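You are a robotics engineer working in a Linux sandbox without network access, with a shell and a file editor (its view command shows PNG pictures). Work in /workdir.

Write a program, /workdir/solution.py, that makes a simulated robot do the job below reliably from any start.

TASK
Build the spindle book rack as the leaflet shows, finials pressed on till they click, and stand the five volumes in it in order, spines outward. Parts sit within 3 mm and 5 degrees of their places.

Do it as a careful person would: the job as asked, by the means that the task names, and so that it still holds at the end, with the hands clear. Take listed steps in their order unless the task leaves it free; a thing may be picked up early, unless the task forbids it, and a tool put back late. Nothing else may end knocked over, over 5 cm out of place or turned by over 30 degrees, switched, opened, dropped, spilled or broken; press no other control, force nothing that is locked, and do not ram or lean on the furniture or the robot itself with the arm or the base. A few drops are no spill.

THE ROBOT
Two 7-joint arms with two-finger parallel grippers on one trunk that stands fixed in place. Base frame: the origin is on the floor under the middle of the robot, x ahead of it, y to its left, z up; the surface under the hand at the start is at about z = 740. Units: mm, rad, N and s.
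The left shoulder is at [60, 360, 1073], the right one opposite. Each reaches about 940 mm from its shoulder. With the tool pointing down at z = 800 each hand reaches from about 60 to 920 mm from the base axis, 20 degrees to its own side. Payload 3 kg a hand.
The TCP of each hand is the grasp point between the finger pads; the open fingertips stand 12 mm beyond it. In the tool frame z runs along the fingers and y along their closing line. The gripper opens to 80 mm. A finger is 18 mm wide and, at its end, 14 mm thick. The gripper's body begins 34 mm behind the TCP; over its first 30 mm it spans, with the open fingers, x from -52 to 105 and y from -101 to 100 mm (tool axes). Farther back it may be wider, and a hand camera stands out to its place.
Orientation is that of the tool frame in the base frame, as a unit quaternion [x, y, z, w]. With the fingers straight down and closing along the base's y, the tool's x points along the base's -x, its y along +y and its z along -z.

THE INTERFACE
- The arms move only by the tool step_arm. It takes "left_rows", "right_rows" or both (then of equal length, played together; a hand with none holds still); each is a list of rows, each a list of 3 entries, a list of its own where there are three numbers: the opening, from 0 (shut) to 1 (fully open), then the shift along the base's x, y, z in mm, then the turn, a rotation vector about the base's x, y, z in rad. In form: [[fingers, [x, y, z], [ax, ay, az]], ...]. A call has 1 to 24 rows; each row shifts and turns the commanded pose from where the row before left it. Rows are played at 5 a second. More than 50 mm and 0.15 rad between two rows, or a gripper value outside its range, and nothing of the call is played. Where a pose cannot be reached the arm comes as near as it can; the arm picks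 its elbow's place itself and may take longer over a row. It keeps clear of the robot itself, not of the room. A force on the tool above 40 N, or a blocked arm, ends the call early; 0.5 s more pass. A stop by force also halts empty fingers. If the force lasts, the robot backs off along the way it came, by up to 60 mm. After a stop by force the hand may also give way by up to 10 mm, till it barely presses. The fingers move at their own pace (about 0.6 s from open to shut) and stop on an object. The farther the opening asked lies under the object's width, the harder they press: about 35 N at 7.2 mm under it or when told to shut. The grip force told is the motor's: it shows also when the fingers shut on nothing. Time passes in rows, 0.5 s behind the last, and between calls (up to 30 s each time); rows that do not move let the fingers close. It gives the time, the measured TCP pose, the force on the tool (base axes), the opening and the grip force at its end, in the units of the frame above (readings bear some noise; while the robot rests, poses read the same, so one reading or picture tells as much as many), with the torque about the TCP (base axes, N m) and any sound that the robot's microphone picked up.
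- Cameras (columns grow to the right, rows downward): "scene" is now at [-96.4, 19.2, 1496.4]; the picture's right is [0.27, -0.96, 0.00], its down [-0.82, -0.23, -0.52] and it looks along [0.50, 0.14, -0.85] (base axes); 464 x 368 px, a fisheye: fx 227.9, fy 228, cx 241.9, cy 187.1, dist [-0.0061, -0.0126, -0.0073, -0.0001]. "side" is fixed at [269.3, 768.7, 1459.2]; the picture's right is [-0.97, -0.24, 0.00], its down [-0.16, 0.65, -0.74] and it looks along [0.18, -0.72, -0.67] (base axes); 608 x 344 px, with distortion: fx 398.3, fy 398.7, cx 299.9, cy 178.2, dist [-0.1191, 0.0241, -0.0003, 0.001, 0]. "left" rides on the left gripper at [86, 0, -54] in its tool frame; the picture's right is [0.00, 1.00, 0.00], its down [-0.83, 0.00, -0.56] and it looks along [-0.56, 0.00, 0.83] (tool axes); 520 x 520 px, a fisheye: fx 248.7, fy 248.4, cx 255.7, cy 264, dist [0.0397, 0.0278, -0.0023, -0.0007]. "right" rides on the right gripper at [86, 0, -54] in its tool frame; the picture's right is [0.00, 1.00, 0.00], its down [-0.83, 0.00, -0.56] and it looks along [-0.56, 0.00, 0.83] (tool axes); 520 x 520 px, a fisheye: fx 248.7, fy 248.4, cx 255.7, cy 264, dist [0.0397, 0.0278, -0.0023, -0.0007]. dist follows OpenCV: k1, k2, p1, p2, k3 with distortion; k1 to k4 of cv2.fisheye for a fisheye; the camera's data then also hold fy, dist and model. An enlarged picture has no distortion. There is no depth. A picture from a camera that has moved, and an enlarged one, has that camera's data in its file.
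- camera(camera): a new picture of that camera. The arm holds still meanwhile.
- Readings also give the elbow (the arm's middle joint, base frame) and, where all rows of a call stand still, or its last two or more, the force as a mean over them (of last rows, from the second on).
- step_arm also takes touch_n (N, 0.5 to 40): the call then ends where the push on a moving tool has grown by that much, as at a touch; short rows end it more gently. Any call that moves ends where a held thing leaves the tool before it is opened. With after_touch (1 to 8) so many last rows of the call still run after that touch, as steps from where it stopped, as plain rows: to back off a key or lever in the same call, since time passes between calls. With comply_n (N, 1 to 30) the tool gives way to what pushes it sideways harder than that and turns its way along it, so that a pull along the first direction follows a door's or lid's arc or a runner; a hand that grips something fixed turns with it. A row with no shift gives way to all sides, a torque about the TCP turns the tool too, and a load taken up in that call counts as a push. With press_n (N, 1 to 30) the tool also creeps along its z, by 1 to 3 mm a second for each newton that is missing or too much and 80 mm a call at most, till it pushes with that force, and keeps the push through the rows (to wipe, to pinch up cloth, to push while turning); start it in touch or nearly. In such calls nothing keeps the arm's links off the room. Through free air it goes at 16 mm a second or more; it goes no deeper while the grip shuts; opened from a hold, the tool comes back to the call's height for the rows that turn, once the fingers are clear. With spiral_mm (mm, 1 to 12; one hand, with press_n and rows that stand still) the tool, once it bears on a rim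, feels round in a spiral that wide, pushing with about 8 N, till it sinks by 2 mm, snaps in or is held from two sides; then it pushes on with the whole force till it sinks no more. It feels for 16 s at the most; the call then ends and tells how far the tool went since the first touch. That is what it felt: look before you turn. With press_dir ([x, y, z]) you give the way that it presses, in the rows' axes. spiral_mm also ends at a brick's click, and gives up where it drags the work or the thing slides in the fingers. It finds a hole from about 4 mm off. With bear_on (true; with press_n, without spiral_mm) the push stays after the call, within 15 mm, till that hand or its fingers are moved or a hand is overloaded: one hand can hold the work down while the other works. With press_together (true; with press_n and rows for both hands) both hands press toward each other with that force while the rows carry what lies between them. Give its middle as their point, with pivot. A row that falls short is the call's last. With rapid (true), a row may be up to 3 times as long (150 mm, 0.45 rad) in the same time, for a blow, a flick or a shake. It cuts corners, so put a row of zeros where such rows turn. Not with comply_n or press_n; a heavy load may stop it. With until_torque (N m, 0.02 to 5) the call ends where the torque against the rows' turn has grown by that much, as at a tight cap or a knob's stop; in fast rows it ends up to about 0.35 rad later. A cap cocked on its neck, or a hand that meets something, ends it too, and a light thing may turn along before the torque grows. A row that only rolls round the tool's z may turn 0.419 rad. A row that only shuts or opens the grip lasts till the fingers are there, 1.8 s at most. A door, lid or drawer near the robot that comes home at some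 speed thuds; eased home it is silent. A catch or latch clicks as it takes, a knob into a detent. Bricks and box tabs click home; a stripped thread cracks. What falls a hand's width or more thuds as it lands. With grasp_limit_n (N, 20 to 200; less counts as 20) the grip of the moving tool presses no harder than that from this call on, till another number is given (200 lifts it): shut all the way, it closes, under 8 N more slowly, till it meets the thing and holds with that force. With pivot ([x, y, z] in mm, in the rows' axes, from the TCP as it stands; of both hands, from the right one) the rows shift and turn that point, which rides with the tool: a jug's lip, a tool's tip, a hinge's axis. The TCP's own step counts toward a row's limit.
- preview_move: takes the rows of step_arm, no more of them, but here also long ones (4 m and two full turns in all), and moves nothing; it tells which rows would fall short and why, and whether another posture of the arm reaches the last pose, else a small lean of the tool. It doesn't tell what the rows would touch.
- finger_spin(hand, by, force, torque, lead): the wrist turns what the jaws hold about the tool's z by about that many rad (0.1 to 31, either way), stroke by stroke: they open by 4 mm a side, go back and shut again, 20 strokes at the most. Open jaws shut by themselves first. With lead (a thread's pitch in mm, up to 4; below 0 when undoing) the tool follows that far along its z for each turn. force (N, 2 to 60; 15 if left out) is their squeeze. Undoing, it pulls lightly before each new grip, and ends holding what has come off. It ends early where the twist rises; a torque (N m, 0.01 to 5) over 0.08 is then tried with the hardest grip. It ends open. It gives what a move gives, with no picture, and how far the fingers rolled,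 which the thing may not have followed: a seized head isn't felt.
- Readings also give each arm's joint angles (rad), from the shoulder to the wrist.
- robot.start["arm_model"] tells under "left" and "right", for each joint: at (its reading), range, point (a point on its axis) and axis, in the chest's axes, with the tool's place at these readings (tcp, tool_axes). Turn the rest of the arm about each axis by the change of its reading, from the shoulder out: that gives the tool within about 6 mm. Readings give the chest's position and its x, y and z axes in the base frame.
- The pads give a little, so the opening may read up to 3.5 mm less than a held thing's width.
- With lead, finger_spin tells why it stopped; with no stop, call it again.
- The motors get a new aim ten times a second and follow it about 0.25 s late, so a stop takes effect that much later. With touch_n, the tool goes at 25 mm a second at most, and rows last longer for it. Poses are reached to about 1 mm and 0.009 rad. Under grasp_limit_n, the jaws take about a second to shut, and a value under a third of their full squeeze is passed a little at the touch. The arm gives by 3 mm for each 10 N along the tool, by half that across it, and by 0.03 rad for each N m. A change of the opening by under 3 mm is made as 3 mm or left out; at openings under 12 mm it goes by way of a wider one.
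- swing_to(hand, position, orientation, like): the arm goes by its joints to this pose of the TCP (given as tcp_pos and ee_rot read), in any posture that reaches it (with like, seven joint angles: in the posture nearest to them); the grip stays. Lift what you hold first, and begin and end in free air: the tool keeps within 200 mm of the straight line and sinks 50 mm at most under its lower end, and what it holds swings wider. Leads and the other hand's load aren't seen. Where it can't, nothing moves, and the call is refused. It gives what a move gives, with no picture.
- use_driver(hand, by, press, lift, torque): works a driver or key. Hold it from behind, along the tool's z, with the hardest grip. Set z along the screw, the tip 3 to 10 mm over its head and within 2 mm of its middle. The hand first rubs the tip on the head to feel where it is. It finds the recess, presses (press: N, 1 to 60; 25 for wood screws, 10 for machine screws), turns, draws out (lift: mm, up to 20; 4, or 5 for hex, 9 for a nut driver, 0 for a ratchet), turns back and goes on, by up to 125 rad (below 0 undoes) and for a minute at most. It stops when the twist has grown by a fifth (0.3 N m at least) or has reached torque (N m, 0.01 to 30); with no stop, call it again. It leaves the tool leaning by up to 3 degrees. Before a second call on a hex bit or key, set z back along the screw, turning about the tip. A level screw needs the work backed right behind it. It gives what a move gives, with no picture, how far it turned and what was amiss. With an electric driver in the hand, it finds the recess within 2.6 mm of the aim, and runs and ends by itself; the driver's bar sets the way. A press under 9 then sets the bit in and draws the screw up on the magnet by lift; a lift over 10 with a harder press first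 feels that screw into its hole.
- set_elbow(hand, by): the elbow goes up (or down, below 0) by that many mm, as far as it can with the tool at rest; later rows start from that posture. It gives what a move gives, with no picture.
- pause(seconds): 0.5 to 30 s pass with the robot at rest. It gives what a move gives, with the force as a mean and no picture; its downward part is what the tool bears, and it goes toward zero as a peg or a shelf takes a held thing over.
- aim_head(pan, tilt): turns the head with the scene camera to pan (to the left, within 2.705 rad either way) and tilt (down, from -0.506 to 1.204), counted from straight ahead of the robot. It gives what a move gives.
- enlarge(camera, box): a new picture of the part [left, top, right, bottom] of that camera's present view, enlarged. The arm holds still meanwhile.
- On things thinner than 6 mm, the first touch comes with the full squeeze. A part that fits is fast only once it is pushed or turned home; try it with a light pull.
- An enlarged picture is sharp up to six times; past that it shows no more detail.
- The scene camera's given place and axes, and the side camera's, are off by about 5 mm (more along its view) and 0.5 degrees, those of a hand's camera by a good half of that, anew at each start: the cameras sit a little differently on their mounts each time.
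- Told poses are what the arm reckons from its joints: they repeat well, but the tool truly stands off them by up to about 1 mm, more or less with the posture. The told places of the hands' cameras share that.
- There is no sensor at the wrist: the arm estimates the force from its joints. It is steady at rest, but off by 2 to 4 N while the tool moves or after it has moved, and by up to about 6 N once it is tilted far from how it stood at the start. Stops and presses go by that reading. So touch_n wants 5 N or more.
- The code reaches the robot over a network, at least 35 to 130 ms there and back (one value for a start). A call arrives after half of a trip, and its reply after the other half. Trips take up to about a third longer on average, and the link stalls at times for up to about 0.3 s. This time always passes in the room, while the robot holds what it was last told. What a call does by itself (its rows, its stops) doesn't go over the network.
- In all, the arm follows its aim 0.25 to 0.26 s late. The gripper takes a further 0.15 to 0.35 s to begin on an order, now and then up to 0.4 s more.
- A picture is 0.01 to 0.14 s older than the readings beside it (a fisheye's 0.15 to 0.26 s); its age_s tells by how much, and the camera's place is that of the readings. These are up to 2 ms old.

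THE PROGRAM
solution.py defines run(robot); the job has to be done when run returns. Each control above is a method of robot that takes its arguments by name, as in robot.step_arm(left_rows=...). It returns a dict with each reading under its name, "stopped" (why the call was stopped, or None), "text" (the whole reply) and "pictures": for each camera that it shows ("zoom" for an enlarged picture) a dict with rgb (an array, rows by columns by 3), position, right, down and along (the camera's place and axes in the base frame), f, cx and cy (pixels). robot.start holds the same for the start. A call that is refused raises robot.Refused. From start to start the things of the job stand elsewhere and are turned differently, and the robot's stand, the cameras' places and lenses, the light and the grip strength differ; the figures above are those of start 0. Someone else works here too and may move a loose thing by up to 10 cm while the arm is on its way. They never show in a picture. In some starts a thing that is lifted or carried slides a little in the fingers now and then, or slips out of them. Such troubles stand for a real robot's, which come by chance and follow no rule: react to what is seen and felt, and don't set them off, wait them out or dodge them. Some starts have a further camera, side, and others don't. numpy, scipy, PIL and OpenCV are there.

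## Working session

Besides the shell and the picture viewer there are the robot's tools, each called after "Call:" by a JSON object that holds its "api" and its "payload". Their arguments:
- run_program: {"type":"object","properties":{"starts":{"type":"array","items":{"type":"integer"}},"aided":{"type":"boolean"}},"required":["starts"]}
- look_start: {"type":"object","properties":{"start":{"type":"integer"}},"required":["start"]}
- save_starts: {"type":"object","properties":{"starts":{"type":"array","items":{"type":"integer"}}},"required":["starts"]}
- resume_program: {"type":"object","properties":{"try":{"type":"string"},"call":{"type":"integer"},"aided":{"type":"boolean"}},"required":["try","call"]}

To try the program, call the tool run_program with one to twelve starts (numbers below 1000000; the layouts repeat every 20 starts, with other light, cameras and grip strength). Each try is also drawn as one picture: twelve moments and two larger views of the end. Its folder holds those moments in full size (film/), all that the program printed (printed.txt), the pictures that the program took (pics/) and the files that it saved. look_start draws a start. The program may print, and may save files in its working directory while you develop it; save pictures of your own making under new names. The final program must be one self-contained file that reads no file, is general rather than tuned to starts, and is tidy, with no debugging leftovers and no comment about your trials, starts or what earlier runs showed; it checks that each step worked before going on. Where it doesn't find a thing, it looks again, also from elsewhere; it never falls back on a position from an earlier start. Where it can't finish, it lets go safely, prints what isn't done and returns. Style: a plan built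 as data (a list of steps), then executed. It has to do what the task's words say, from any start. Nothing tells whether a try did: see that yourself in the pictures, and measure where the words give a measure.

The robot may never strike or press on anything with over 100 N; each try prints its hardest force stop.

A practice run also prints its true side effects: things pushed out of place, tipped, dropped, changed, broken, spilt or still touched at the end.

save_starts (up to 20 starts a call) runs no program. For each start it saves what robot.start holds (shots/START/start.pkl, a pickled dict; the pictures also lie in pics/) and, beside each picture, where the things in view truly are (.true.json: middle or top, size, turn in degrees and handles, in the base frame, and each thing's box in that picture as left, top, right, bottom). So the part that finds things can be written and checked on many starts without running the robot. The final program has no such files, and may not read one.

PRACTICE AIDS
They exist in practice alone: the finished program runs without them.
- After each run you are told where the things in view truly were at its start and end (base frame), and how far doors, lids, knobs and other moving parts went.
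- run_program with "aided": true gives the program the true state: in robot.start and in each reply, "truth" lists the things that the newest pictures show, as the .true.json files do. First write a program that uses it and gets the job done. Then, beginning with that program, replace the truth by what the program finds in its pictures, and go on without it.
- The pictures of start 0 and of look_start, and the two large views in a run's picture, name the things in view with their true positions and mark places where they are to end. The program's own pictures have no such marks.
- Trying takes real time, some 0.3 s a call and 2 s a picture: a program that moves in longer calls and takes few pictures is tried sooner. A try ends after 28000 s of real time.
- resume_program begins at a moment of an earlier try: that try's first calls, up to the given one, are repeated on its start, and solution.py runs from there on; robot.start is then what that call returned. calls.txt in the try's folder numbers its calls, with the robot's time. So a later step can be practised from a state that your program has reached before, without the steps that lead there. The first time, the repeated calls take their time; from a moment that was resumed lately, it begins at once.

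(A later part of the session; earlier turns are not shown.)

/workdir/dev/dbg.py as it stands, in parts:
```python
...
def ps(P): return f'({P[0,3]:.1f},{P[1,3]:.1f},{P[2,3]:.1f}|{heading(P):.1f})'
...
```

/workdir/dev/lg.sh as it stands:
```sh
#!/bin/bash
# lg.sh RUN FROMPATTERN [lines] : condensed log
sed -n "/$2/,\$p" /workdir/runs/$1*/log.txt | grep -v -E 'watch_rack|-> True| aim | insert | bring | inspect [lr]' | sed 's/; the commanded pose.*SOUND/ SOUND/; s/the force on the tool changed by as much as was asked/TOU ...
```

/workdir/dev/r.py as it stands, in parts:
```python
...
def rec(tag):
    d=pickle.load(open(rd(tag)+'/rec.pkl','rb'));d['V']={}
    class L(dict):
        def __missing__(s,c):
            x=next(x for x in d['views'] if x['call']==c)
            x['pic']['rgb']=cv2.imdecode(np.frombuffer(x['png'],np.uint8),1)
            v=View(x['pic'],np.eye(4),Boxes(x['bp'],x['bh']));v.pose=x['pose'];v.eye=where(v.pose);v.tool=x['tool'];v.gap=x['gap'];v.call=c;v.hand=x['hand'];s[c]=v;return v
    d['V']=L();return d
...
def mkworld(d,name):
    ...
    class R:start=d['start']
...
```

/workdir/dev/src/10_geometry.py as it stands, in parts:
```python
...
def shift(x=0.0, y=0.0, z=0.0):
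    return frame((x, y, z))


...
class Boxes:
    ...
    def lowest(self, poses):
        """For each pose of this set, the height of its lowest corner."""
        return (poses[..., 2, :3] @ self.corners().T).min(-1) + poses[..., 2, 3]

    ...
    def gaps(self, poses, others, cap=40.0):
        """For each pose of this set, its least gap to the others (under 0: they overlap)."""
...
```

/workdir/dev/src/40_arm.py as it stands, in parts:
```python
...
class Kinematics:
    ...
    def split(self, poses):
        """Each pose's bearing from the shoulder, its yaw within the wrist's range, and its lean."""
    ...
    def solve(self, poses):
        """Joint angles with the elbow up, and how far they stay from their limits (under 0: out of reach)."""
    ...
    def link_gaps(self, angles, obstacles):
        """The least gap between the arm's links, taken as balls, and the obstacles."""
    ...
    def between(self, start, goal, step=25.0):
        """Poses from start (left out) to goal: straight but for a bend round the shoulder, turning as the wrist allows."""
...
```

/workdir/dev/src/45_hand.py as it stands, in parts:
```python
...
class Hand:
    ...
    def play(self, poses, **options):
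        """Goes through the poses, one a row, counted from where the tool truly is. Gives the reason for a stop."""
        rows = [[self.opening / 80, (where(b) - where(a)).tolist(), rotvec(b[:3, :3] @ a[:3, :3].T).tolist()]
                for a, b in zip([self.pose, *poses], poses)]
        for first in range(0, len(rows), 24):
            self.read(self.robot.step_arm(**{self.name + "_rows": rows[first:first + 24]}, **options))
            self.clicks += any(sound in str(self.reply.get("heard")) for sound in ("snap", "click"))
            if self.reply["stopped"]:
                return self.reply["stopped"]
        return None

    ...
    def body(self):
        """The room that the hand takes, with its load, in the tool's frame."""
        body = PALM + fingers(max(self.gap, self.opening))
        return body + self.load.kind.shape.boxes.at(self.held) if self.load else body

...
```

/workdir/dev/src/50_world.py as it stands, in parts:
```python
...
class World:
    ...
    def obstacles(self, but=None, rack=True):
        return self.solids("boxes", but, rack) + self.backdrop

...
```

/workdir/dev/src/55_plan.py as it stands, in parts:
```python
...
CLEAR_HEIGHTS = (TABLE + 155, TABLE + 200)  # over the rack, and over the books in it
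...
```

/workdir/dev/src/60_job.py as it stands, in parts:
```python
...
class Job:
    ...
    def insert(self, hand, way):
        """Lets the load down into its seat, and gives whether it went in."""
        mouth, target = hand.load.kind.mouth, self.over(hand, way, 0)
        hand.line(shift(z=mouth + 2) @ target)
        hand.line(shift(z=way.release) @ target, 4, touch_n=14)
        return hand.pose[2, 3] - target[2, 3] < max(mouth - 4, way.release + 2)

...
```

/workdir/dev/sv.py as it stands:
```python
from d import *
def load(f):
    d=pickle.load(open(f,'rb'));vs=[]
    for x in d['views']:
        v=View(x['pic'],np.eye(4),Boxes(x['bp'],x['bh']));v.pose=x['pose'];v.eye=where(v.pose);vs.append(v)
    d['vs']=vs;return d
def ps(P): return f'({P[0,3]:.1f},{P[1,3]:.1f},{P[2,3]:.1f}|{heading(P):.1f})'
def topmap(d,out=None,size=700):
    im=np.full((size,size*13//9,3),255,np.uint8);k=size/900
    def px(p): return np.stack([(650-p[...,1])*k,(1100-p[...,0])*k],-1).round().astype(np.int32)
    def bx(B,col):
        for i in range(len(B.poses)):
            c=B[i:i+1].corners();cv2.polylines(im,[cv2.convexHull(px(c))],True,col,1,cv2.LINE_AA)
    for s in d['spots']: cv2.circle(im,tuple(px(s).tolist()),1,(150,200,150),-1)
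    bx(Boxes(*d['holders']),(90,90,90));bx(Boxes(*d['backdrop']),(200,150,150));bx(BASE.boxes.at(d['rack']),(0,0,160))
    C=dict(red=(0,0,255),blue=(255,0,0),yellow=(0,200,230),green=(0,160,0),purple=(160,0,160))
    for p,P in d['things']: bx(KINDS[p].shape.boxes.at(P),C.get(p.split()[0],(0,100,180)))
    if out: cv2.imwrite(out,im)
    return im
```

```bash
cd /workdir && dev/lg.sh 029 'install' 200 130 | sed 's/step_arm//; s/(right hand)//; s/(left hand)//' | grep -v -E 'load @|re_rack|-> None|push_on|-> \(|resting' | head -90
```

```text
#315 install back left finial
 #315 detour finial(353.0,-238.3,748.3|135.0) back left finial
 #315 relocate finial(353.0,-238.3,748.3|135.0) Way[left c1.6 [339.0, -224.0, 754.0] yaw-45 lean[0.0, -0.0] rel0.0] Way[left c1.2 
  #315 grasp finial(353.0,-238.3,748.3|135.0) Way[left c1.6 [339.0, -224.0, 754.0] yaw-45 lean[0.0, -0.0] rel0.0]
 #331 grasp finial(355.5,-21.2,749.0|119.3) Way[right c5.6 [346.0, -4.0, 756.0] yaw119 lean[0.0, 54.0] rel0.0]
      raw depth 5.2
  -> Way[right c4.1 [557.0, 110.0, 865.0] yaw49 lean[-0.0, -33.0] rel0]  
      raw depth 2.2
      raw depth 1.7
      raw depth 2.2
  ure_pin @357 s0.74 d[0.8, -1.4, 1.2] r[0.0, 0.0, 0.0]
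      raw depth 2.2
  ure_pin @360 s0.75 d[-0.0, 0.1, -0.0] r[0.0, 0.0, 0.0]
      raw depth 2.1
  ure_pin @363 s0.76 d[-0.0, 0.1, -0.0] r[0.0, 0.0, 0.0]
    down 0 [ 0.2 -1.   5.3] 1.3 -0.8757574067198427
   #366  {'touch_n': 28} STOP None SOUND snap heard: snap
    pushed [-1.2 -3.2 23.1] 0.1 1
  inspect @370 s0.84 d[-0.9, 0.9, -0.3] r[0.0, -0.2, 0.0]
#370 install back right finial
 #370 grasp finial(302.4,-160.9,747.8|-42.4) Way[left c6.4 [317.0, -174.0, 755.0] yaw-42 lean[-0.0, 48.0] rel0.0]
      raw depth 1.9
  -> Way[left c4.9 [566.0, -82.0, 866.0] yaw-56 lean[-0.0, -39.0] rel0]  
      raw depth -0.5
      raw depth -0.1
  ure_pin @392 s0.78 d[0.8, 0.1, 0.0] r[0.0, 0.0, 0.0]
      raw depth -0.3
  ure_pin @395 s0.77 d[-0.2, -0.2, 0.0] r[0.0, 0.0, 0.0]
      raw depth -0.5
  ure_pin @398 s0.77 d[-0.0, -0.0, 0.0] r[0.0, 0.0, 0.0]
   #400  {'touch_n': 7} STOP stopped in row 5 : TOUCH SOUND None 
    down 0 [ 0.6 -1.7  1.1] 10.3 0.014091575962290201
    down 1.6 [ 1.2 -2.1  4.1] 1.7 0.7608671380842058
   #404  {'touch_n': 28} STOP None SOUND snap heard: snap
    pushed [ 2.1 -0.9 24.1] -0.0 1
  inspect @408 s0.87 d[1.4, 0.9, -0.1] r[0.0, 0.4, 0.0]
#408 install front left finial
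 #408 grasp finial(324.7,-68.0,748.1|-89.4) Way[left c6.9 [325.0, -88.0, 756.0] yaw-89 lean[-0.0, 54.0] rel0.0]
  !! the finial lies otherwise than it did
 !! the finial lies otherwise than it did
#413 recover
#413 install front left finial
 #413 grasp finial(325.0,-89.8,748.1|82.5) Way[right c8.2 [328.0, -70.0, 756.0] yaw82 lean[0.0, 42.0] rel0.0]
      raw depth 5.4
  -> Way[right c4.4 [445.0, 101.0, 866.0] yaw79 lean[-0.0, -45.0] rel0]  
      raw depth -0.5
      raw depth 0.0
      raw depth 0.6
  ure_pin @438 s0.74 d[0.4, -0.5, 0.9] r[0.0, 0.0, 0.0]
      raw depth 0.4
  ure_pin @441 s0.75 d[-0.0, -0.0, -0.1] r[0.0, 0.0, 0.0]
      raw depth 0.3
  ure_pin @444 s0.77 d[-0.1, 0.0, -0.1] r[0.0, 0.0, 0.0]
    down 0 [-1.3  0.7  6.1] 1.2 0.47606527438937735
   #447  {'touch_n': 28} STOP None SOUND snap heard: snap
    pushed [-2.6  1.1 25.7] -2.5 2
  inspect @451 s0.81 d[0.2, -0.0, 0.0] r[-0.1, 0.8, 0.0]
#451 install front right finial
 #451 grasp finial(389.3,-413.9,748.1|150.1) Way[left c8.3 [372.0, -404.0, 755.0] yaw-210 lean[0.0, 42.0] rel0.0]
  !! there is no free way
 !! there is no free way
#452 recover
#453 install front right finial
 #453 grasp finial(389.3,-413.9,748.1|150.1) Way[left c8.3 [372.0, -404.0, 755.0] yaw-210 lean[0.0, 42.0] rel0.0]
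  !! there is no free way
 !! there is no free way
#454 recover
#454 install front right finial
 #454 grasp finial(389.3,-413.9,748.1|150.1) Way[left c8.3 [372.0, -404.0, 755.0] yaw-210 lean[0.0, 42.0] rel0.0]
  !! there is no free way
 !! there is no free way
#455 recover
#455 install front right finial
 #455 grasp finial(389.3,-413.9,748.1|150.1) Way[left c8.3 [372.0, -404.0, 755.0] yaw-210 lean[0.0, 42.0] rel0.0]
  !! there is no free way
 !! there is no free way
#456 recover
#456 install front right finial
 #456 grasp finial(389.3,-413.9,748.1|150.1) Way[left c8.3 [372.0, -404.0, 755.0] yaw-210 lean[0.0, 42.0] rel0.0]
  !! there is no free way
 !! there is no free way
#457 recover
#457 install front right finial
 #457 grasp finial(389.3,-413.9,748.1|150.1) Way[left c8.3 [372.0, -404.0, 755.0] yaw-210 lean[0.0, 42.0] rel0.0]
  !! there is no free way
 !! there is no free way
```

```bash
cd /workdir && cat > tmp/t9.py <<'EOF'
import sys;sys.path.insert(0,'/workdir/dev')
from r import *
d=rec('029');W,(R,L)=mkworld(d,'end')
R.pose=d['views'][-1]['tool'];R.gap=R.opening=26;K=R.kinematics
obs=W.obstacles()+R.other_arm;body=R.body()
print(ps(R.pose),K.split(R.pose))
for h in CLEAR_HEIGHTS:
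    a=shift(z=max(0,h-body.lowest(R.pose)))@R.pose
    P=np.array(K.between(R.pose,a)+K.between(a,R.home,35));ang,sp=K.solve(P)
    print(sp.round(2));print(body.gaps(P,obs).round());print(K.link_gaps(ang,obs).round())
print(np.c_[P[:,:3,3],ang].round(2)[::3])
EOF
python3 tmp/t9.py
```

```text
(443.8,99.7,895.1|-100.3) (np.float64(50.12706824719578), np.float64(79.45220808529646), array([-0.01, -0.79,  0.  ]))
[ 0.83  0.82  0.73  0.65  0.58  0.51  0.17  0.05 -1.   -1.   -1.   -1.   -1.   -1.    0.    0.02  0.04  0.06  0.08  0.1   0.12  0.14  0.16  0.19  0.21  0.23  0.26  0.28
  0.31  0.35]
[21. 37. 40. 40. 40. 40. 40. 40. 40. 40. 40. 40. 40. 40. 40. 40. 40. 40. 40. 40. 40. 40. 40. 40. 40. 40. 40. 40. 40. 40.]
[146. 161. 167. 178. 192. 208. 226. 245. 271. 289. 294. 300. 309. 319. 325. 324. 320. 319. 321. 326. 334. 344. 358. 374. 393. 411. 426. 444. 449. 451.]
[ 0.83  0.81  0.8   0.79  0.69  0.6   0.52  0.43  0.12  0.04 -1.   -1.   -1.   -1.   -1.    0.    0.02  0.04  0.06  0.08  0.1   0.12  0.14  0.16  0.18  0.2   0.22  0.24
  0.27  0.29  0.31  0.35]
[24. 40. 40. 40. 40. 40. 40. 40. 40. 40. 40. 40. 40. 40. 40. 40. 40. 40. 40. 40. 40. 40. 40. 40. 40. 40. 40. 40. 40. 40. 40. 40.]
[149. 167. 186. 204. 209. 217. 229. 242. 257. 274. 300. 316. 316. 319. 325. 333. 330. 324. 320. 319. 321. 326. 334. 344. 358. 374. 393. 415. 431. 448. 447. 451.]
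[[ 443.8    99.7   914.4     0.89    0.29    0.01    2.21    1.81    0.34   -2.19]
 [ 443.8    99.7   972.31    0.89    0.16    0.01    2.25    1.58    0.33   -1.94]
 [ 409.81    1.52  978.02    0.94   -0.07   -0.      2.52    1.7     0.1    -1.83]
 [ 375.81  -96.66  983.73    0.93   -0.38   -0.17    3.      0.37   -0.11   -0.43]
 [ 388.54 -190.25  990.83    0.49   -0.6    -0.01    3.04    0.07    0.11   -0.1 ]
 [ 422.7  -288.02  996.27    0.2    -0.61   -0.      3.04    0.03    0.27   -0.06]
 [ 428.41 -391.5  1000.14   -0.08   -0.61   -0.      2.98    0.01    0.41   -0.04]
 [ 405.19 -492.52 1003.49   -0.37   -0.59   -0.      2.92    0.      0.53   -0.02]
 [ 354.89 -583.14 1006.9    -0.65   -0.57   -0.      2.86    0.      0.65   -0.01]
 [ 281.43 -656.24 1011.01   -0.93   -0.53    0.      2.79   -0.      0.77   -0.  ]
 [ 190.68 -706.08 1017.11   -1.21   -0.5     0.      2.72   -0.      0.89    0.  ]]
```

```bash
cd /workdir; ls; wc -l dev/src/*.py; cat dev/src/10_geometry.py dev/src/20_shapes.py dev/src/25_parts.py
```

```text
__pycache__
dev
pics
runs
shots
solution.py
start0
tmp
  161 dev/src/10_geometry.py
  139 dev/src/20_shapes.py
  164 dev/src/25_parts.py
   57 dev/src/30_view.py
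  110 dev/src/32_fit.py
   57 dev/src/34_scan.py
  105 dev/src/40_arm.py
  107 dev/src/45_hand.py
   68 dev/src/50_world.py
  153 dev/src/52_survey.py
  204 dev/src/55_plan.py
  367 dev/src/60_job.py
 1692 total
import copy
import itertools
from dataclasses import dataclass

import cv2
import numpy as np
from scipy import fft
from scipy.spatial.transform import Rotation

# ---------------------------------------------------------------- geometry
# Poses are 4 x 4 matrices in the base frame, lengths are mm, named angles are degrees.

X, Y, Z = np.eye(3)


def frame(position=(0, 0, 0), rotation=np.eye(3)):
    pose = np.eye(4)
    pose[:3, :3], pose[:3, 3] = rotation, position
    return pose


def shift(x=0.0, y=0.0, z=0.0):
    return frame((x, y, z))


def spin(rotvec):
    return Rotation.from_rotvec(rotvec).as_matrix()


def rotvec(rotation):
    return Rotation.from_matrix(rotation).as_rotvec()


def turn(axis, degrees):
    return frame(rotation=spin(axis * np.radians(degrees)))


def flat(x, y, z, yaw=0.0):
    return shift(x, y, z) @ turn(Z, yaw)


def nudge(six):
    """The small motion with these three shifts (mm) and three turns (rad)."""
    return frame(six[:3], spin(six[3:]))


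def inverse(pose):
    return frame(-pose[:3, :3].T @ pose[:3, 3], pose[:3, :3].T)


def apply(pose, points):
    return np.asarray(points, float) @ pose[:3, :3].T + pose[:3, 3]


def where(pose):
    return pose[:3, 3].copy()


def heading(pose):
    return np.degrees(np.arctan2(pose[1, 0], pose[0, 0]))


def wrap(degrees, period=360.0):
    return (degrees + period / 2) % period - period / 2


def length(vectors):
    return np.linalg.norm(vectors, axis=-1)


def unit(vectors):
    return vectors / np.maximum(length(vectors), 1e-9)[..., None]


def distance(a, b):
    return float(length(where(a) - where(b)))


def angle(a, b):
    return float(np.degrees(length(rotvec(a[:3, :3].T @ b[:3, :3]))))


DOWN = turn(Y, 180)


def pointing(position, yaw=0.0, tilt=0.0):
    """A tool pose with the fingers down; a tilt over 0 raises the camera, one under 0 lowers it."""
    return shift(*position) @ turn(Z, yaw) @ turn(Y, tilt) @ DOWN


class Boxes:
    """A set of solid boxes."""

    def __init__(self, poses=(), halves=()):
        self.poses = np.reshape(poses, (-1, 4, 4))
        self.halves = np.reshape(halves, (-1, 3))

    @classmethod
    def spanning(cls, *spans):
        """Each span is (x0, x1, y0, y1, z0, z1)."""
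        spans = np.reshape(np.array(spans, float), (-1, 3, 2))
        return cls([frame(s.mean(1)) for s in spans], np.abs(np.diff(spans))[..., 0] / 2)

    def at(self, pose):
        return Boxes(pose @ self.poses, self.halves)

    def grown(self, by):
        return Boxes(self.poses, self.halves + by)

    def __add__(self, other):
        return Boxes(np.concatenate([self.poses, other.poses]), np.concatenate([self.halves, other.halves]))

    def __getitem__(self, some):
        return Boxes(self.poses[some], self.halves[some])

    def corners(self):
        signs = np.array(list(itertools.product((-1, 1), repeat=3)))
        return ((signs * self.halves[:, None]) @ self.poses[:, :3, :3].swapaxes(1, 2)
                + self.poses[:, None, :3, 3]).reshape(-1, 3)

    def middle(self):
        return (self.corners().min(0) + self.corners().max(0)) / 2

    def lowest(self, poses):
        """For each pose of this set, the height of its lowest corner."""
        return (poses[..., 2, :3] @ self.corners().T).min(-1) + poses[..., 2, 3]

    def local(self, points):
        return np.einsum("...bi,bij->...bj", points[..., None, :] - self.poses[:, :3, 3], self.poses[:, :3, :3])

    def distances(self, points):
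        """From each point to each box."""
        return length(np.maximum(np.abs(self.local(points)) - self.halves, 0))

    def hide(self, points, eye):
        """Which of the points lie behind a box, seen from eye."""
        start = self.local(eye)
        ray = self.local(points) - start
        ray[np.abs(ray) < 1e-9] = 1e-9
        a, b = (-self.halves - start) / ray, (self.halves - start) / ray
        enter, leave = np.minimum(a, b).max(-1), np.maximum(a, b).min(-1)
        return ((enter < leave) & (enter < 1) & (leave > 0)).any(-1)

    def gaps(self, poses, others, cap=40.0):
        """For each pose of this set, its least gap to the others (under 0: they overlap)."""
        poses = np.reshape(poses, (-1, 4, 4))
        least = np.full(len(poses), cap)
        mine = poses[:, None] @ self.poses
        rough = others.distances(mine[..., :3, 3]) - length(self.halves)[:, None]
        k, i, j = np.nonzero(rough < cap)
        a, b = mine[k, i, :3, :3].swapaxes(1, 2), others.poses[j, :3, :3].swapaxes(1, 2)
        crossed = np.cross(a[:, :, None], b[:, None]).reshape(-1, 9, 3)
        axes = np.concatenate([a, b, unit(crossed) * (length(crossed) > 1e-3)[..., None]], 1)
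        apart = np.abs(np.einsum("nai,ni->na", axes, mine[k, i, :3, 3] - others.poses[j, :3, 3]))
        for box_axes, halves in ((a, self.halves[i]), (b, others.halves[j])):
            apart -= np.einsum("nab,nb->na", np.abs(axes @ box_axes.swapaxes(1, 2)), halves)
        apart[length(axes) < 0.5] = -np.inf
        np.minimum.at(least, k, apart.max(1, initial=-np.inf))
        return least


# ---------------------------------------------------------------- shapes
# An edge is six vectors: a point, the way along it, the way out, the normals of the two faces that meet there,
# and how the colour inside is expected to differ from that outside (brightness, redness, yellowness).

DARK, BRIGHT, EITHER = (-1, 0, 0), (1, 0, 0), (0, 0, 0)
MAHOGANY, BEECH, BRASS, SLATE = (0.1, 2, 0), (0.3, 1.5, 2), (0, 0.2, 0.6), (-0.5, -1, -1.5)


def edge(point, along, out, first, second, contrast):
    return np.array([point, along, out, first, second, contrast], float)


def moved(edges, pose):
    edges = np.array(edges, float).reshape(-1, 6, 3)
    edges[:, :5] = edges[:, :5] @ pose[:3, :3].T
    edges[:, 0] += where(pose)
    return edges


def oblong(half_x, half_y, x=0.0, y=0.0):
    return np.array([(1, 1), (-1, 1), (-1, -1), (1, -1)]) * (half_x, half_y) + (x, y)


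def circle(radius, x=0.0, y=0.0, sides=16):
    angles = np.arange(sides) * 2 * np.pi / sides
    return np.c_[np.cos(angles), np.sin(angles)] * radius / np.cos(np.pi / sides) + (x, y)


def stations(start, end, step):
    count = max(1, round(float(length(end - start)) / step))
    return start + np.outer(np.arange(count) + 0.5, end - start) / count


def sides(corners, z, step):
    """Points round a level, counter-clockwise outline, each with the way along and the way out."""
    corners = np.c_[corners, np.full(len(corners), z)]
    for start, end in zip(corners, np.roll(corners, -1, 0)):
        along = unit(end - start)
        for point in stations(start, end, step):
            yield point, along, np.cross(along, Z)


def patch(corners, z, contrast, step=7.0):
    """The edges of a patch on a face that looks up."""
    return [edge(point, along, out, Z, Z, contrast) for point, along, out in sides(corners, z, step)]


def prism(corners, low, high, contrast, step=7.0, fewest=3):
    edges = [edge(point, along, out + cap, cap, out, contrast)
             for z, cap in ((low, -Z), (high, Z)) for point, along, out in sides(corners, z, step)]
    outs = [out for _, _, out in sides(corners, 0, np.inf)]
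    for corner, before, after in zip(corners, np.roll(outs, 1, 0), outs):
        edges += [edge(point, Z, before + after, before, after, contrast)
                  for point in stations(np.r_[corner, low], np.r_[corner, high], min(step, (high - low) / fewest))]
    return edges


def rims(profile, contrast):
    """The sharp rings of a turned body; its profile is a list of (height, radius) from the foot up."""
    profile = np.array([(profile[0][0], 0), *profile, (profile[-1][0], 0)], float)
    slopes = unit(np.diff(profile, axis=0))
    edges = []
    for (z, radius), below, above in zip(profile[1:-1], slopes, slopes[1:]):
        if below @ above < 0.8 and below[0] * above[1] < below[1] * above[0] and radius > 2:
            for point, along, out in sides(circle(radius), z, np.inf):
                first, second = below[0] * out - below[1] * Z, above[0] * out - above[1] * Z
                edges.append(edge(point, along, first + second, first, second, contrast))
    return edges


def contour(profile, contrast, eye):
    """The outline of a turned body as it is seen from eye."""
    heights, radii = np.transpose(profile)
    z = np.arange(heights[0] + 0.3, heights[-1] - 0.1, 0.1)
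    radius = np.interp(z, heights, radii)
    slope = np.gradient(radius, z)
    cosine = (radius + slope * (eye[2] - z)) / max(np.hypot(*eye[:2]), 1e-6)
    z, radius, slope, cosine = (values[np.abs(cosine) < 0.995, None] for values in (z, radius, slope, cosine))
    toward = unit(eye * (1, 1, 0))
    edges = []
    for side in (-1, 1):
        radial = cosine * toward + side * np.sqrt(1 - cosine ** 2) * np.cross(Z, toward)
        points, outs = radius * radial + z * Z, radial - slope * Z
        walked = np.cumsum(length(np.cross(np.diff(points, axis=0, prepend=points[:1]), unit(eye))))
        some = np.unique(walked // min(2.5, np.ptp(heights) / 10), return_index=True)[1]
        points, outs = points[some], outs[some]
        edges.append(np.stack([points, unit(np.cross(outs, eye - points)), outs, eye - points, points - eye,
                               np.tile(contrast, (len(some), 1))], 1))
    return np.concatenate(edges)


class Shape:
    """What a thing looks like and the room it takes, in its own frame."""

    def __init__(self, boxes, edges=(), turned=(), cores=None):
        self.boxes = boxes
        self.cores = boxes.grown(-2.5) if cores is None else cores
        self.edges = moved(edges, np.eye(4))
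        self.turned = list(turned)

    @classmethod
    def lathed(cls, boxes, *pieces):
        """Each piece is a profile and its contrast."""
        heights, radii = np.concatenate([profile for profile, _ in pieces]).T
        levels = np.linspace(heights[0], heights[-1], 6)
        spans = [(-r, r, -r, r, z0, z1) for z0, z1 in zip(levels, levels[1:])
                 for r in [0.65 * np.interp(np.linspace(z0, z1), heights, radii).min()]]
        return cls(boxes, [e for piece in pieces for e in rims(*piece)], [(np.eye(4), *piece) for piece in pieces],
                   Boxes.spanning(*spans).grown(-0.2))

    def at(self, pose):
        return Shape(self.boxes.at(pose), moved(self.edges, pose),
                     [(pose @ axis, *piece) for axis, *piece in self.turned], self.cores.at(pose))

    def __add__(self, other):
        return Shape(self.boxes + other.boxes, np.concatenate([self.edges, other.edges]),
                     self.turned + other.turned, self.cores + other.cores)

    @staticmethod
    def joined(shapes):
        """Several shapes as one, without the edges where they touch."""
        whole = Shape(Boxes())
        for shape in shapes:
            others = sum((other.boxes for other in shapes if other is not shape), Boxes())
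            free = others.distances(shape.edges[:, 0]).min(1, initial=9) > 1.2
            whole += Shape(shape.boxes, shape.edges[free], shape.turned, shape.cores)
        return whole

    def outline(self, eye):
        """The edges that show from eye. Creases, where the thing lies on both sides, have no known contrast."""
        edges = np.concatenate([self.edges] + [moved(contour(*piece, apply(inverse(axis), eye)), axis)
                                               for axis, *piece in self.turned])
        facing = np.einsum("nfi,ni->nf", unit(edges[:, 3:5]), unit(eye - edges[:, 0])) > 0.03
        crease = facing.all(1) & (edges[:, 3] != edges[:, 4]).any(1)
        edges[crease, 5] = EITHER
        edges = edges[facing.any(1) & ~(crease & ((edges[:, 3] * edges[:, 4]).sum(1) > 0.8))]
        return edges[~self.cores.hide(edges[:, 0], eye)]


# ---------------------------------------------------------------- the parts
# A part's frame has its origin in the middle of its foot, z up, and x across the way it is gripped (along it for a
# rail). The base's x runs to the right and its y to the back, seen from its label.

TABLE = 740.0
POSTS = [(-101.5, 56), (101.5, 56), (-101.5, -56), (101.5, -56)]
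SLOTS = [(u, -8) for u in (-58.8, -19.6, 19.6, 58.8)]
COVERS = {"red": (0, 1, -0.1), "blue": (0, -0.6, -0.8), "yellow": (0, 0.3, 0.95), "green": (0, -0.9, 0.4),
          "purple": (0, 0.35, -0.95)}

BASE = Shape(
    Boxes.spanning((-124, 124, -78, 78, 0, 15), (-118.5, 118.5, -72.5, 72.5, 15, 34)),
    prism(oblong(118.5, 72.6), 15.5, 34, MAHOGANY, 9)
    + [e for post in POSTS for e in patch(circle(6.1, *post), 33.2, DARK)]
    + [e for slot in SLOTS for e in patch(oblong(6.45, 45.4, *slot), 33.2, DARK)])

SPINDLE = Shape.lathed(
    Boxes.spanning((-6, 6, -6, 6, 0, 14), (-9, 9, -9, 9, 14, 72), (-4, 4, -4, 4, 72, 96)),
    ([(0, 4.9), (1.2, 5.9), (14, 5.9)], (0.5, 0, 1)),
    ([(14, 8.7), (20, 8.9), (24.5, 6.8), (36, 8.4), (56, 6.9), (62, 8.8), (71.8, 8.8)], MAHOGANY),
    ([(71.8, 3.9), (94, 3.9), (96, 2.8)], (0.3, 0.7, 1.5)))

FINIAL = Shape.lathed(
    Boxes.spanning((-9, 9, -9, 9, 0, 13), (-10, 10, -10, 10, 13, 29.5)),
    ([(0, 9), (11.3, 9), (13.3, 7.05), (17.3, 9.3), (18.1, 9.7), (19.1, 10), (20.1, 10.1), (21.8, 10), (23, 9.7),
      (24, 9.4), (25, 8.9), (25.9, 8.3), (26.7, 7.3), (27.4, 5.9), (28.2, 3.2), (29.4, 0.1)], BRASS))
BALL = shift(z=20.1)  # where the finial is widest
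ON_ITS_SIDE = shift(-14.6, 0, 9) @ turn(Y, 87)
PIN = Shape.lathed(Boxes(), ([(0.5, 3.9), (8, 3.9), (10, 2.8)], (0, 0.7, 1.5)))  # as far as it stands over the rails


def divider_shape():
    angles = np.radians(np.linspace(0, 90, 5))
    corner = np.c_[np.cos(angles), np.sin(angles)] * 18 + (26.8, 57.8)
    outline = np.r_[[(-44.8, 0.2), (44.8, 0.2)], corner, corner[::-1] * (-1, 1)]
    shape = Shape(Boxes.spanning((-45, 45, 0, 76, -6, 6)), prism(outline, -5.9, 5.9, (0.3, 2, 0), 9, 8),
                  cores=Boxes.spanning((-43, 43, 2, 62, -4.5, 4.5), (-32, 32, 2, 74, -4.5, 4.5)))
    return shape.at(frame(rotation=np.array([Y, Z, X]).T))


def rail_shape(hole, laps):
    """A rail with a hole that far to either side. laps gives, for each halved end, the heights that it spans."""
    low, high = (side * (hole - 9 if side in laps else hole + 9.1) for side in (-1, 1))
    edges = prism(oblong((high - low) / 2, 9.1, (high + low) / 2), 0, 14, BEECH)
    spans = [(low, high, -9, 9, 0, 14)]
    for side, (foot, top) in laps.items():
        edges = [e for e in edges if side * e[0, 0] < hole - 9.1 or not foot <= e[0, 2] <= top]
        edges += [e for e in prism(oblong(9.1, 9.1, side * hole), foot, top, BEECH, 6) if side * e[0, 0] > hole - 9]
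        spans.append((side * (hole - 12), side * (hole + 9), -9, 9, foot, top))
    for side in (-1, 1):
        edges += patch(circle(4.3, side * hole, 0, 12), laps.get(side, (0, 14))[1] - 0.3, DARK)
    return Shape(Boxes.spanning(*spans), edges, cores=Boxes.spanning(*spans).grown(-1.5))


def book_shape(cover):
    boards = prism(oblong(11.8, 50), 0, 142, np.multiply(cover, 1.5) + (-0.3, 0, 0), 12)
    edges = [e for e in boards if e[0, 1] < 49.9 or abs(e[0, 0]) > 11] + patch(oblong(9.95, 47.7, 0, 0.6), 139, BRIGHT, 5)
    return Shape(Boxes.spanning((-12, 12, -50, 50, 0, 142)), edges, cores=Boxes.spanning((-10, 10, -48, 48, 2, 136)))


def holder_shape(half_x, half_y, height):
    return Shape(Boxes.spanning((-half_x, half_x, -half_y, half_y, 0, height)),
                 prism(oblong(half_x, half_y), 0, height, SLATE, 12))


def pad_shape(side):
    """The dark pad of a finger, in the tool's frame with the jaws shut."""
    edges = [edge((9, side * y, 10.2), Y, Z, X, Z, DARK) for y in np.linspace(1.5, 8.5, 5)]
    edges += [edge((9, side * 9.5, z), Z, side * Y, X, X, DARK) for z in np.linspace(-3, 9, 7)]
    edges += [edge((-9, side * y, -4.65), Y, -Z, -Z, -X, DARK) for y in np.linspace(1, 6, 4)]
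    return Shape(Boxes(), edges)


DIVIDER, BOOK = divider_shape(), book_shape((0, 0, 0))
LONG_RAIL, SHORT_RAIL = rail_shape(101.5, {-1: (0, 7), 1: (0, 7)}), rail_shape(56, {1: (7, 14)})
PADS = {side: pad_shape(side) for side in (-1, 1)}

# The leaflet's frame lies in the middle of its foot, with x to the back. It leans, it is known by its drawing of the
# rack from above, and it stands before a wall.
LEAFLET = Shape(
    Boxes.spanning((-213, 213, 0, 312, -100, 0)),
    patch(oblong(54.6, 33.7, 100.3, 51.5), 0, DARK)
    + [e for k in range(-2, 3) for e in patch(oblong(4.3, 20.3, 100.3 + 17.3 * k, 48.3), 0, BRIGHT, 10)],
).at(turn(Y, 11) @ frame(rotation=np.array([-Y, Z, -X]).T))
WALL = Shape(Boxes.spanning((0, 600, -1500, 1500, 0, 1500)),
             [edge((0, y, 0), Y, -X, Z, Z, (0, -1, -2)) for y in np.linspace(-370, -250, 25)])


@dataclass(eq=False)
class Grip:
    """A way to hold a part: the tool's pose in the part's frame, and how much worse than the best way it is."""
    pose: np.ndarray
    cost: float = 0.0


@dataclass(eq=False)
class Kind:
    """What is known of one kind of part. Heights count from its seat in the rack."""
    shape: Shape
    width: float  # between the jaws
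    period: float  # the turn about z after which it looks the same
    grips: list
    mouth: float  # the height at which it begins to enter
    releases: tuple  # heights at which it may be let go
    rest: np.ndarray = None  # its pose on the table, if it can be set down there
    other_grips: list = ()  # these only serve to move it about

    def turns(self):
        return np.array([turn(Z, yaw) for yaw in np.arange(0, 360, self.period)])


def top_grips(height, yaws, tilts, offsets=(0,), cost=0.0):
    """Grips from above; a tilted hand holds higher, as one corner of its fingers reaches lower."""
    return [Grip(pointing((offset, 0, height + abs(tilt) / 15), yaw, tilt), cost + abs(tilt) / 10 + abs(offset) / 25)
            for yaw in yaws for tilt in tilts for offset in offsets]


def ball_grips(yaws, tilts):
    """Grips on the ball of a lying finial."""
    return [Grip(inverse(ON_ITS_SIDE) @ pointing((5.5, 0, 14.5 + min(abs(tilt) / 12, 2)), yaw, tilt),
                 abs(wrap(yaw, 180)) / 10 + abs(tilt - tilts[0]) / 15) for yaw in yaws for tilt in tilts]


TILTS = (0, -15, -30, 15)
KINDS = {
    "divider": Kind(DIVIDER, 12, 180, top_grips(65, [90], TILTS) + top_grips(70, [90], TILTS, cost=1), 16, (1, 5), np.eye(4)),
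    "spindle": Kind(SPINDLE, 8, 15, top_grips(87, [0], TILTS) + top_grips(94, [0], TILTS, cost=1), 14, (1, 4, 7)),
    "long rail": Kind(LONG_RAIL, 18, 180, top_grips(14.5, [0], (0, -15, 15), (0, -30, 30)), 24, (1, 6, 12), np.eye(4)),
    "short rail": Kind(SHORT_RAIL, 18, 360, top_grips(14.5, [0, 180], (0, -15, 15), (0, -20, 20)), 17, (1, 6, 11), np.eye(4)),
    "finial": Kind(FINIAL, 20, 15, ball_grips([0], (48, 54, 42)), 10, (0,), ON_ITS_SIDE,
                   ball_grips([yaw + skew for yaw in (0, 180) for skew in (0, -20, 20, -40, 40)], (0, -22, 22))),
    **{colour + " volume": Kind(book_shape(cover), 24, 360, top_grips(140, [90, -90], TILTS), 60, (1, 17, 22), np.eye(4))
       for colour, cover in COVERS.items()},
}

# Each holder with what it holds, and where.
HOLDERS = {
    "divider": (holder_shape(94.7, 55.7, 13.5), DIVIDER, [shift(x, 0, 6) for x in (-72, -24, 24, 72)]),
    "spindle": (holder_shape(95, 21.7, 17.5), SPINDLE, [shift(x, 0, 8) for x in (-75, -25, 25, 75)]),
    "volume": (holder_shape(87.8, 126.9, 15), BOOK,
               [shift(x, y, 6) for x, y in ((-66, 68), (0, 68), (66, 68), (-33, -68), (33, -68))]),
}


@dataclass(eq=False)
class Seat:
    """A place in the rack, in the base's frame, and the kind of part that belongs there."""
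    name: str
    part: str
    pose: np.ndarray


CORNERS = ["back left", "back right", "front left", "front right"]
DIVIDER_SEATS = [Seat(f"divider {k + 1}", "divider", shift(*slot, 18)) for k, slot in enumerate(SLOTS)]
SPINDLE_SEATS = [Seat(f"{corner} spindle", "spindle", shift(*post, 20)) for corner, post in zip(CORNERS, POSTS)]
RAIL_SEATS = [Seat("back rail", "long rail", shift(0, 56, 92)),
              Seat("left rail", "short rail", flat(-101.5, 0, 92, 90)),
              Seat("right rail", "short rail", flat(101.5, 0, 92, 90))]
FINIAL_SEATS = [Seat(f"{corner} finial", "finial", shift(*post, 106)) for corner, post in zip(CORNERS, POSTS)]
VOLUME_SEATS = [Seat(f"volume {k + 1}", colour + " volume", shift(39.2 * (k - 2), -8, 34))
                for k, colour in enumerate(COVERS)]
SEATS = DIVIDER_SEATS + SPINDLE_SEATS + RAIL_SEATS + FINIAL_SEATS + VOLUME_SEATS
```

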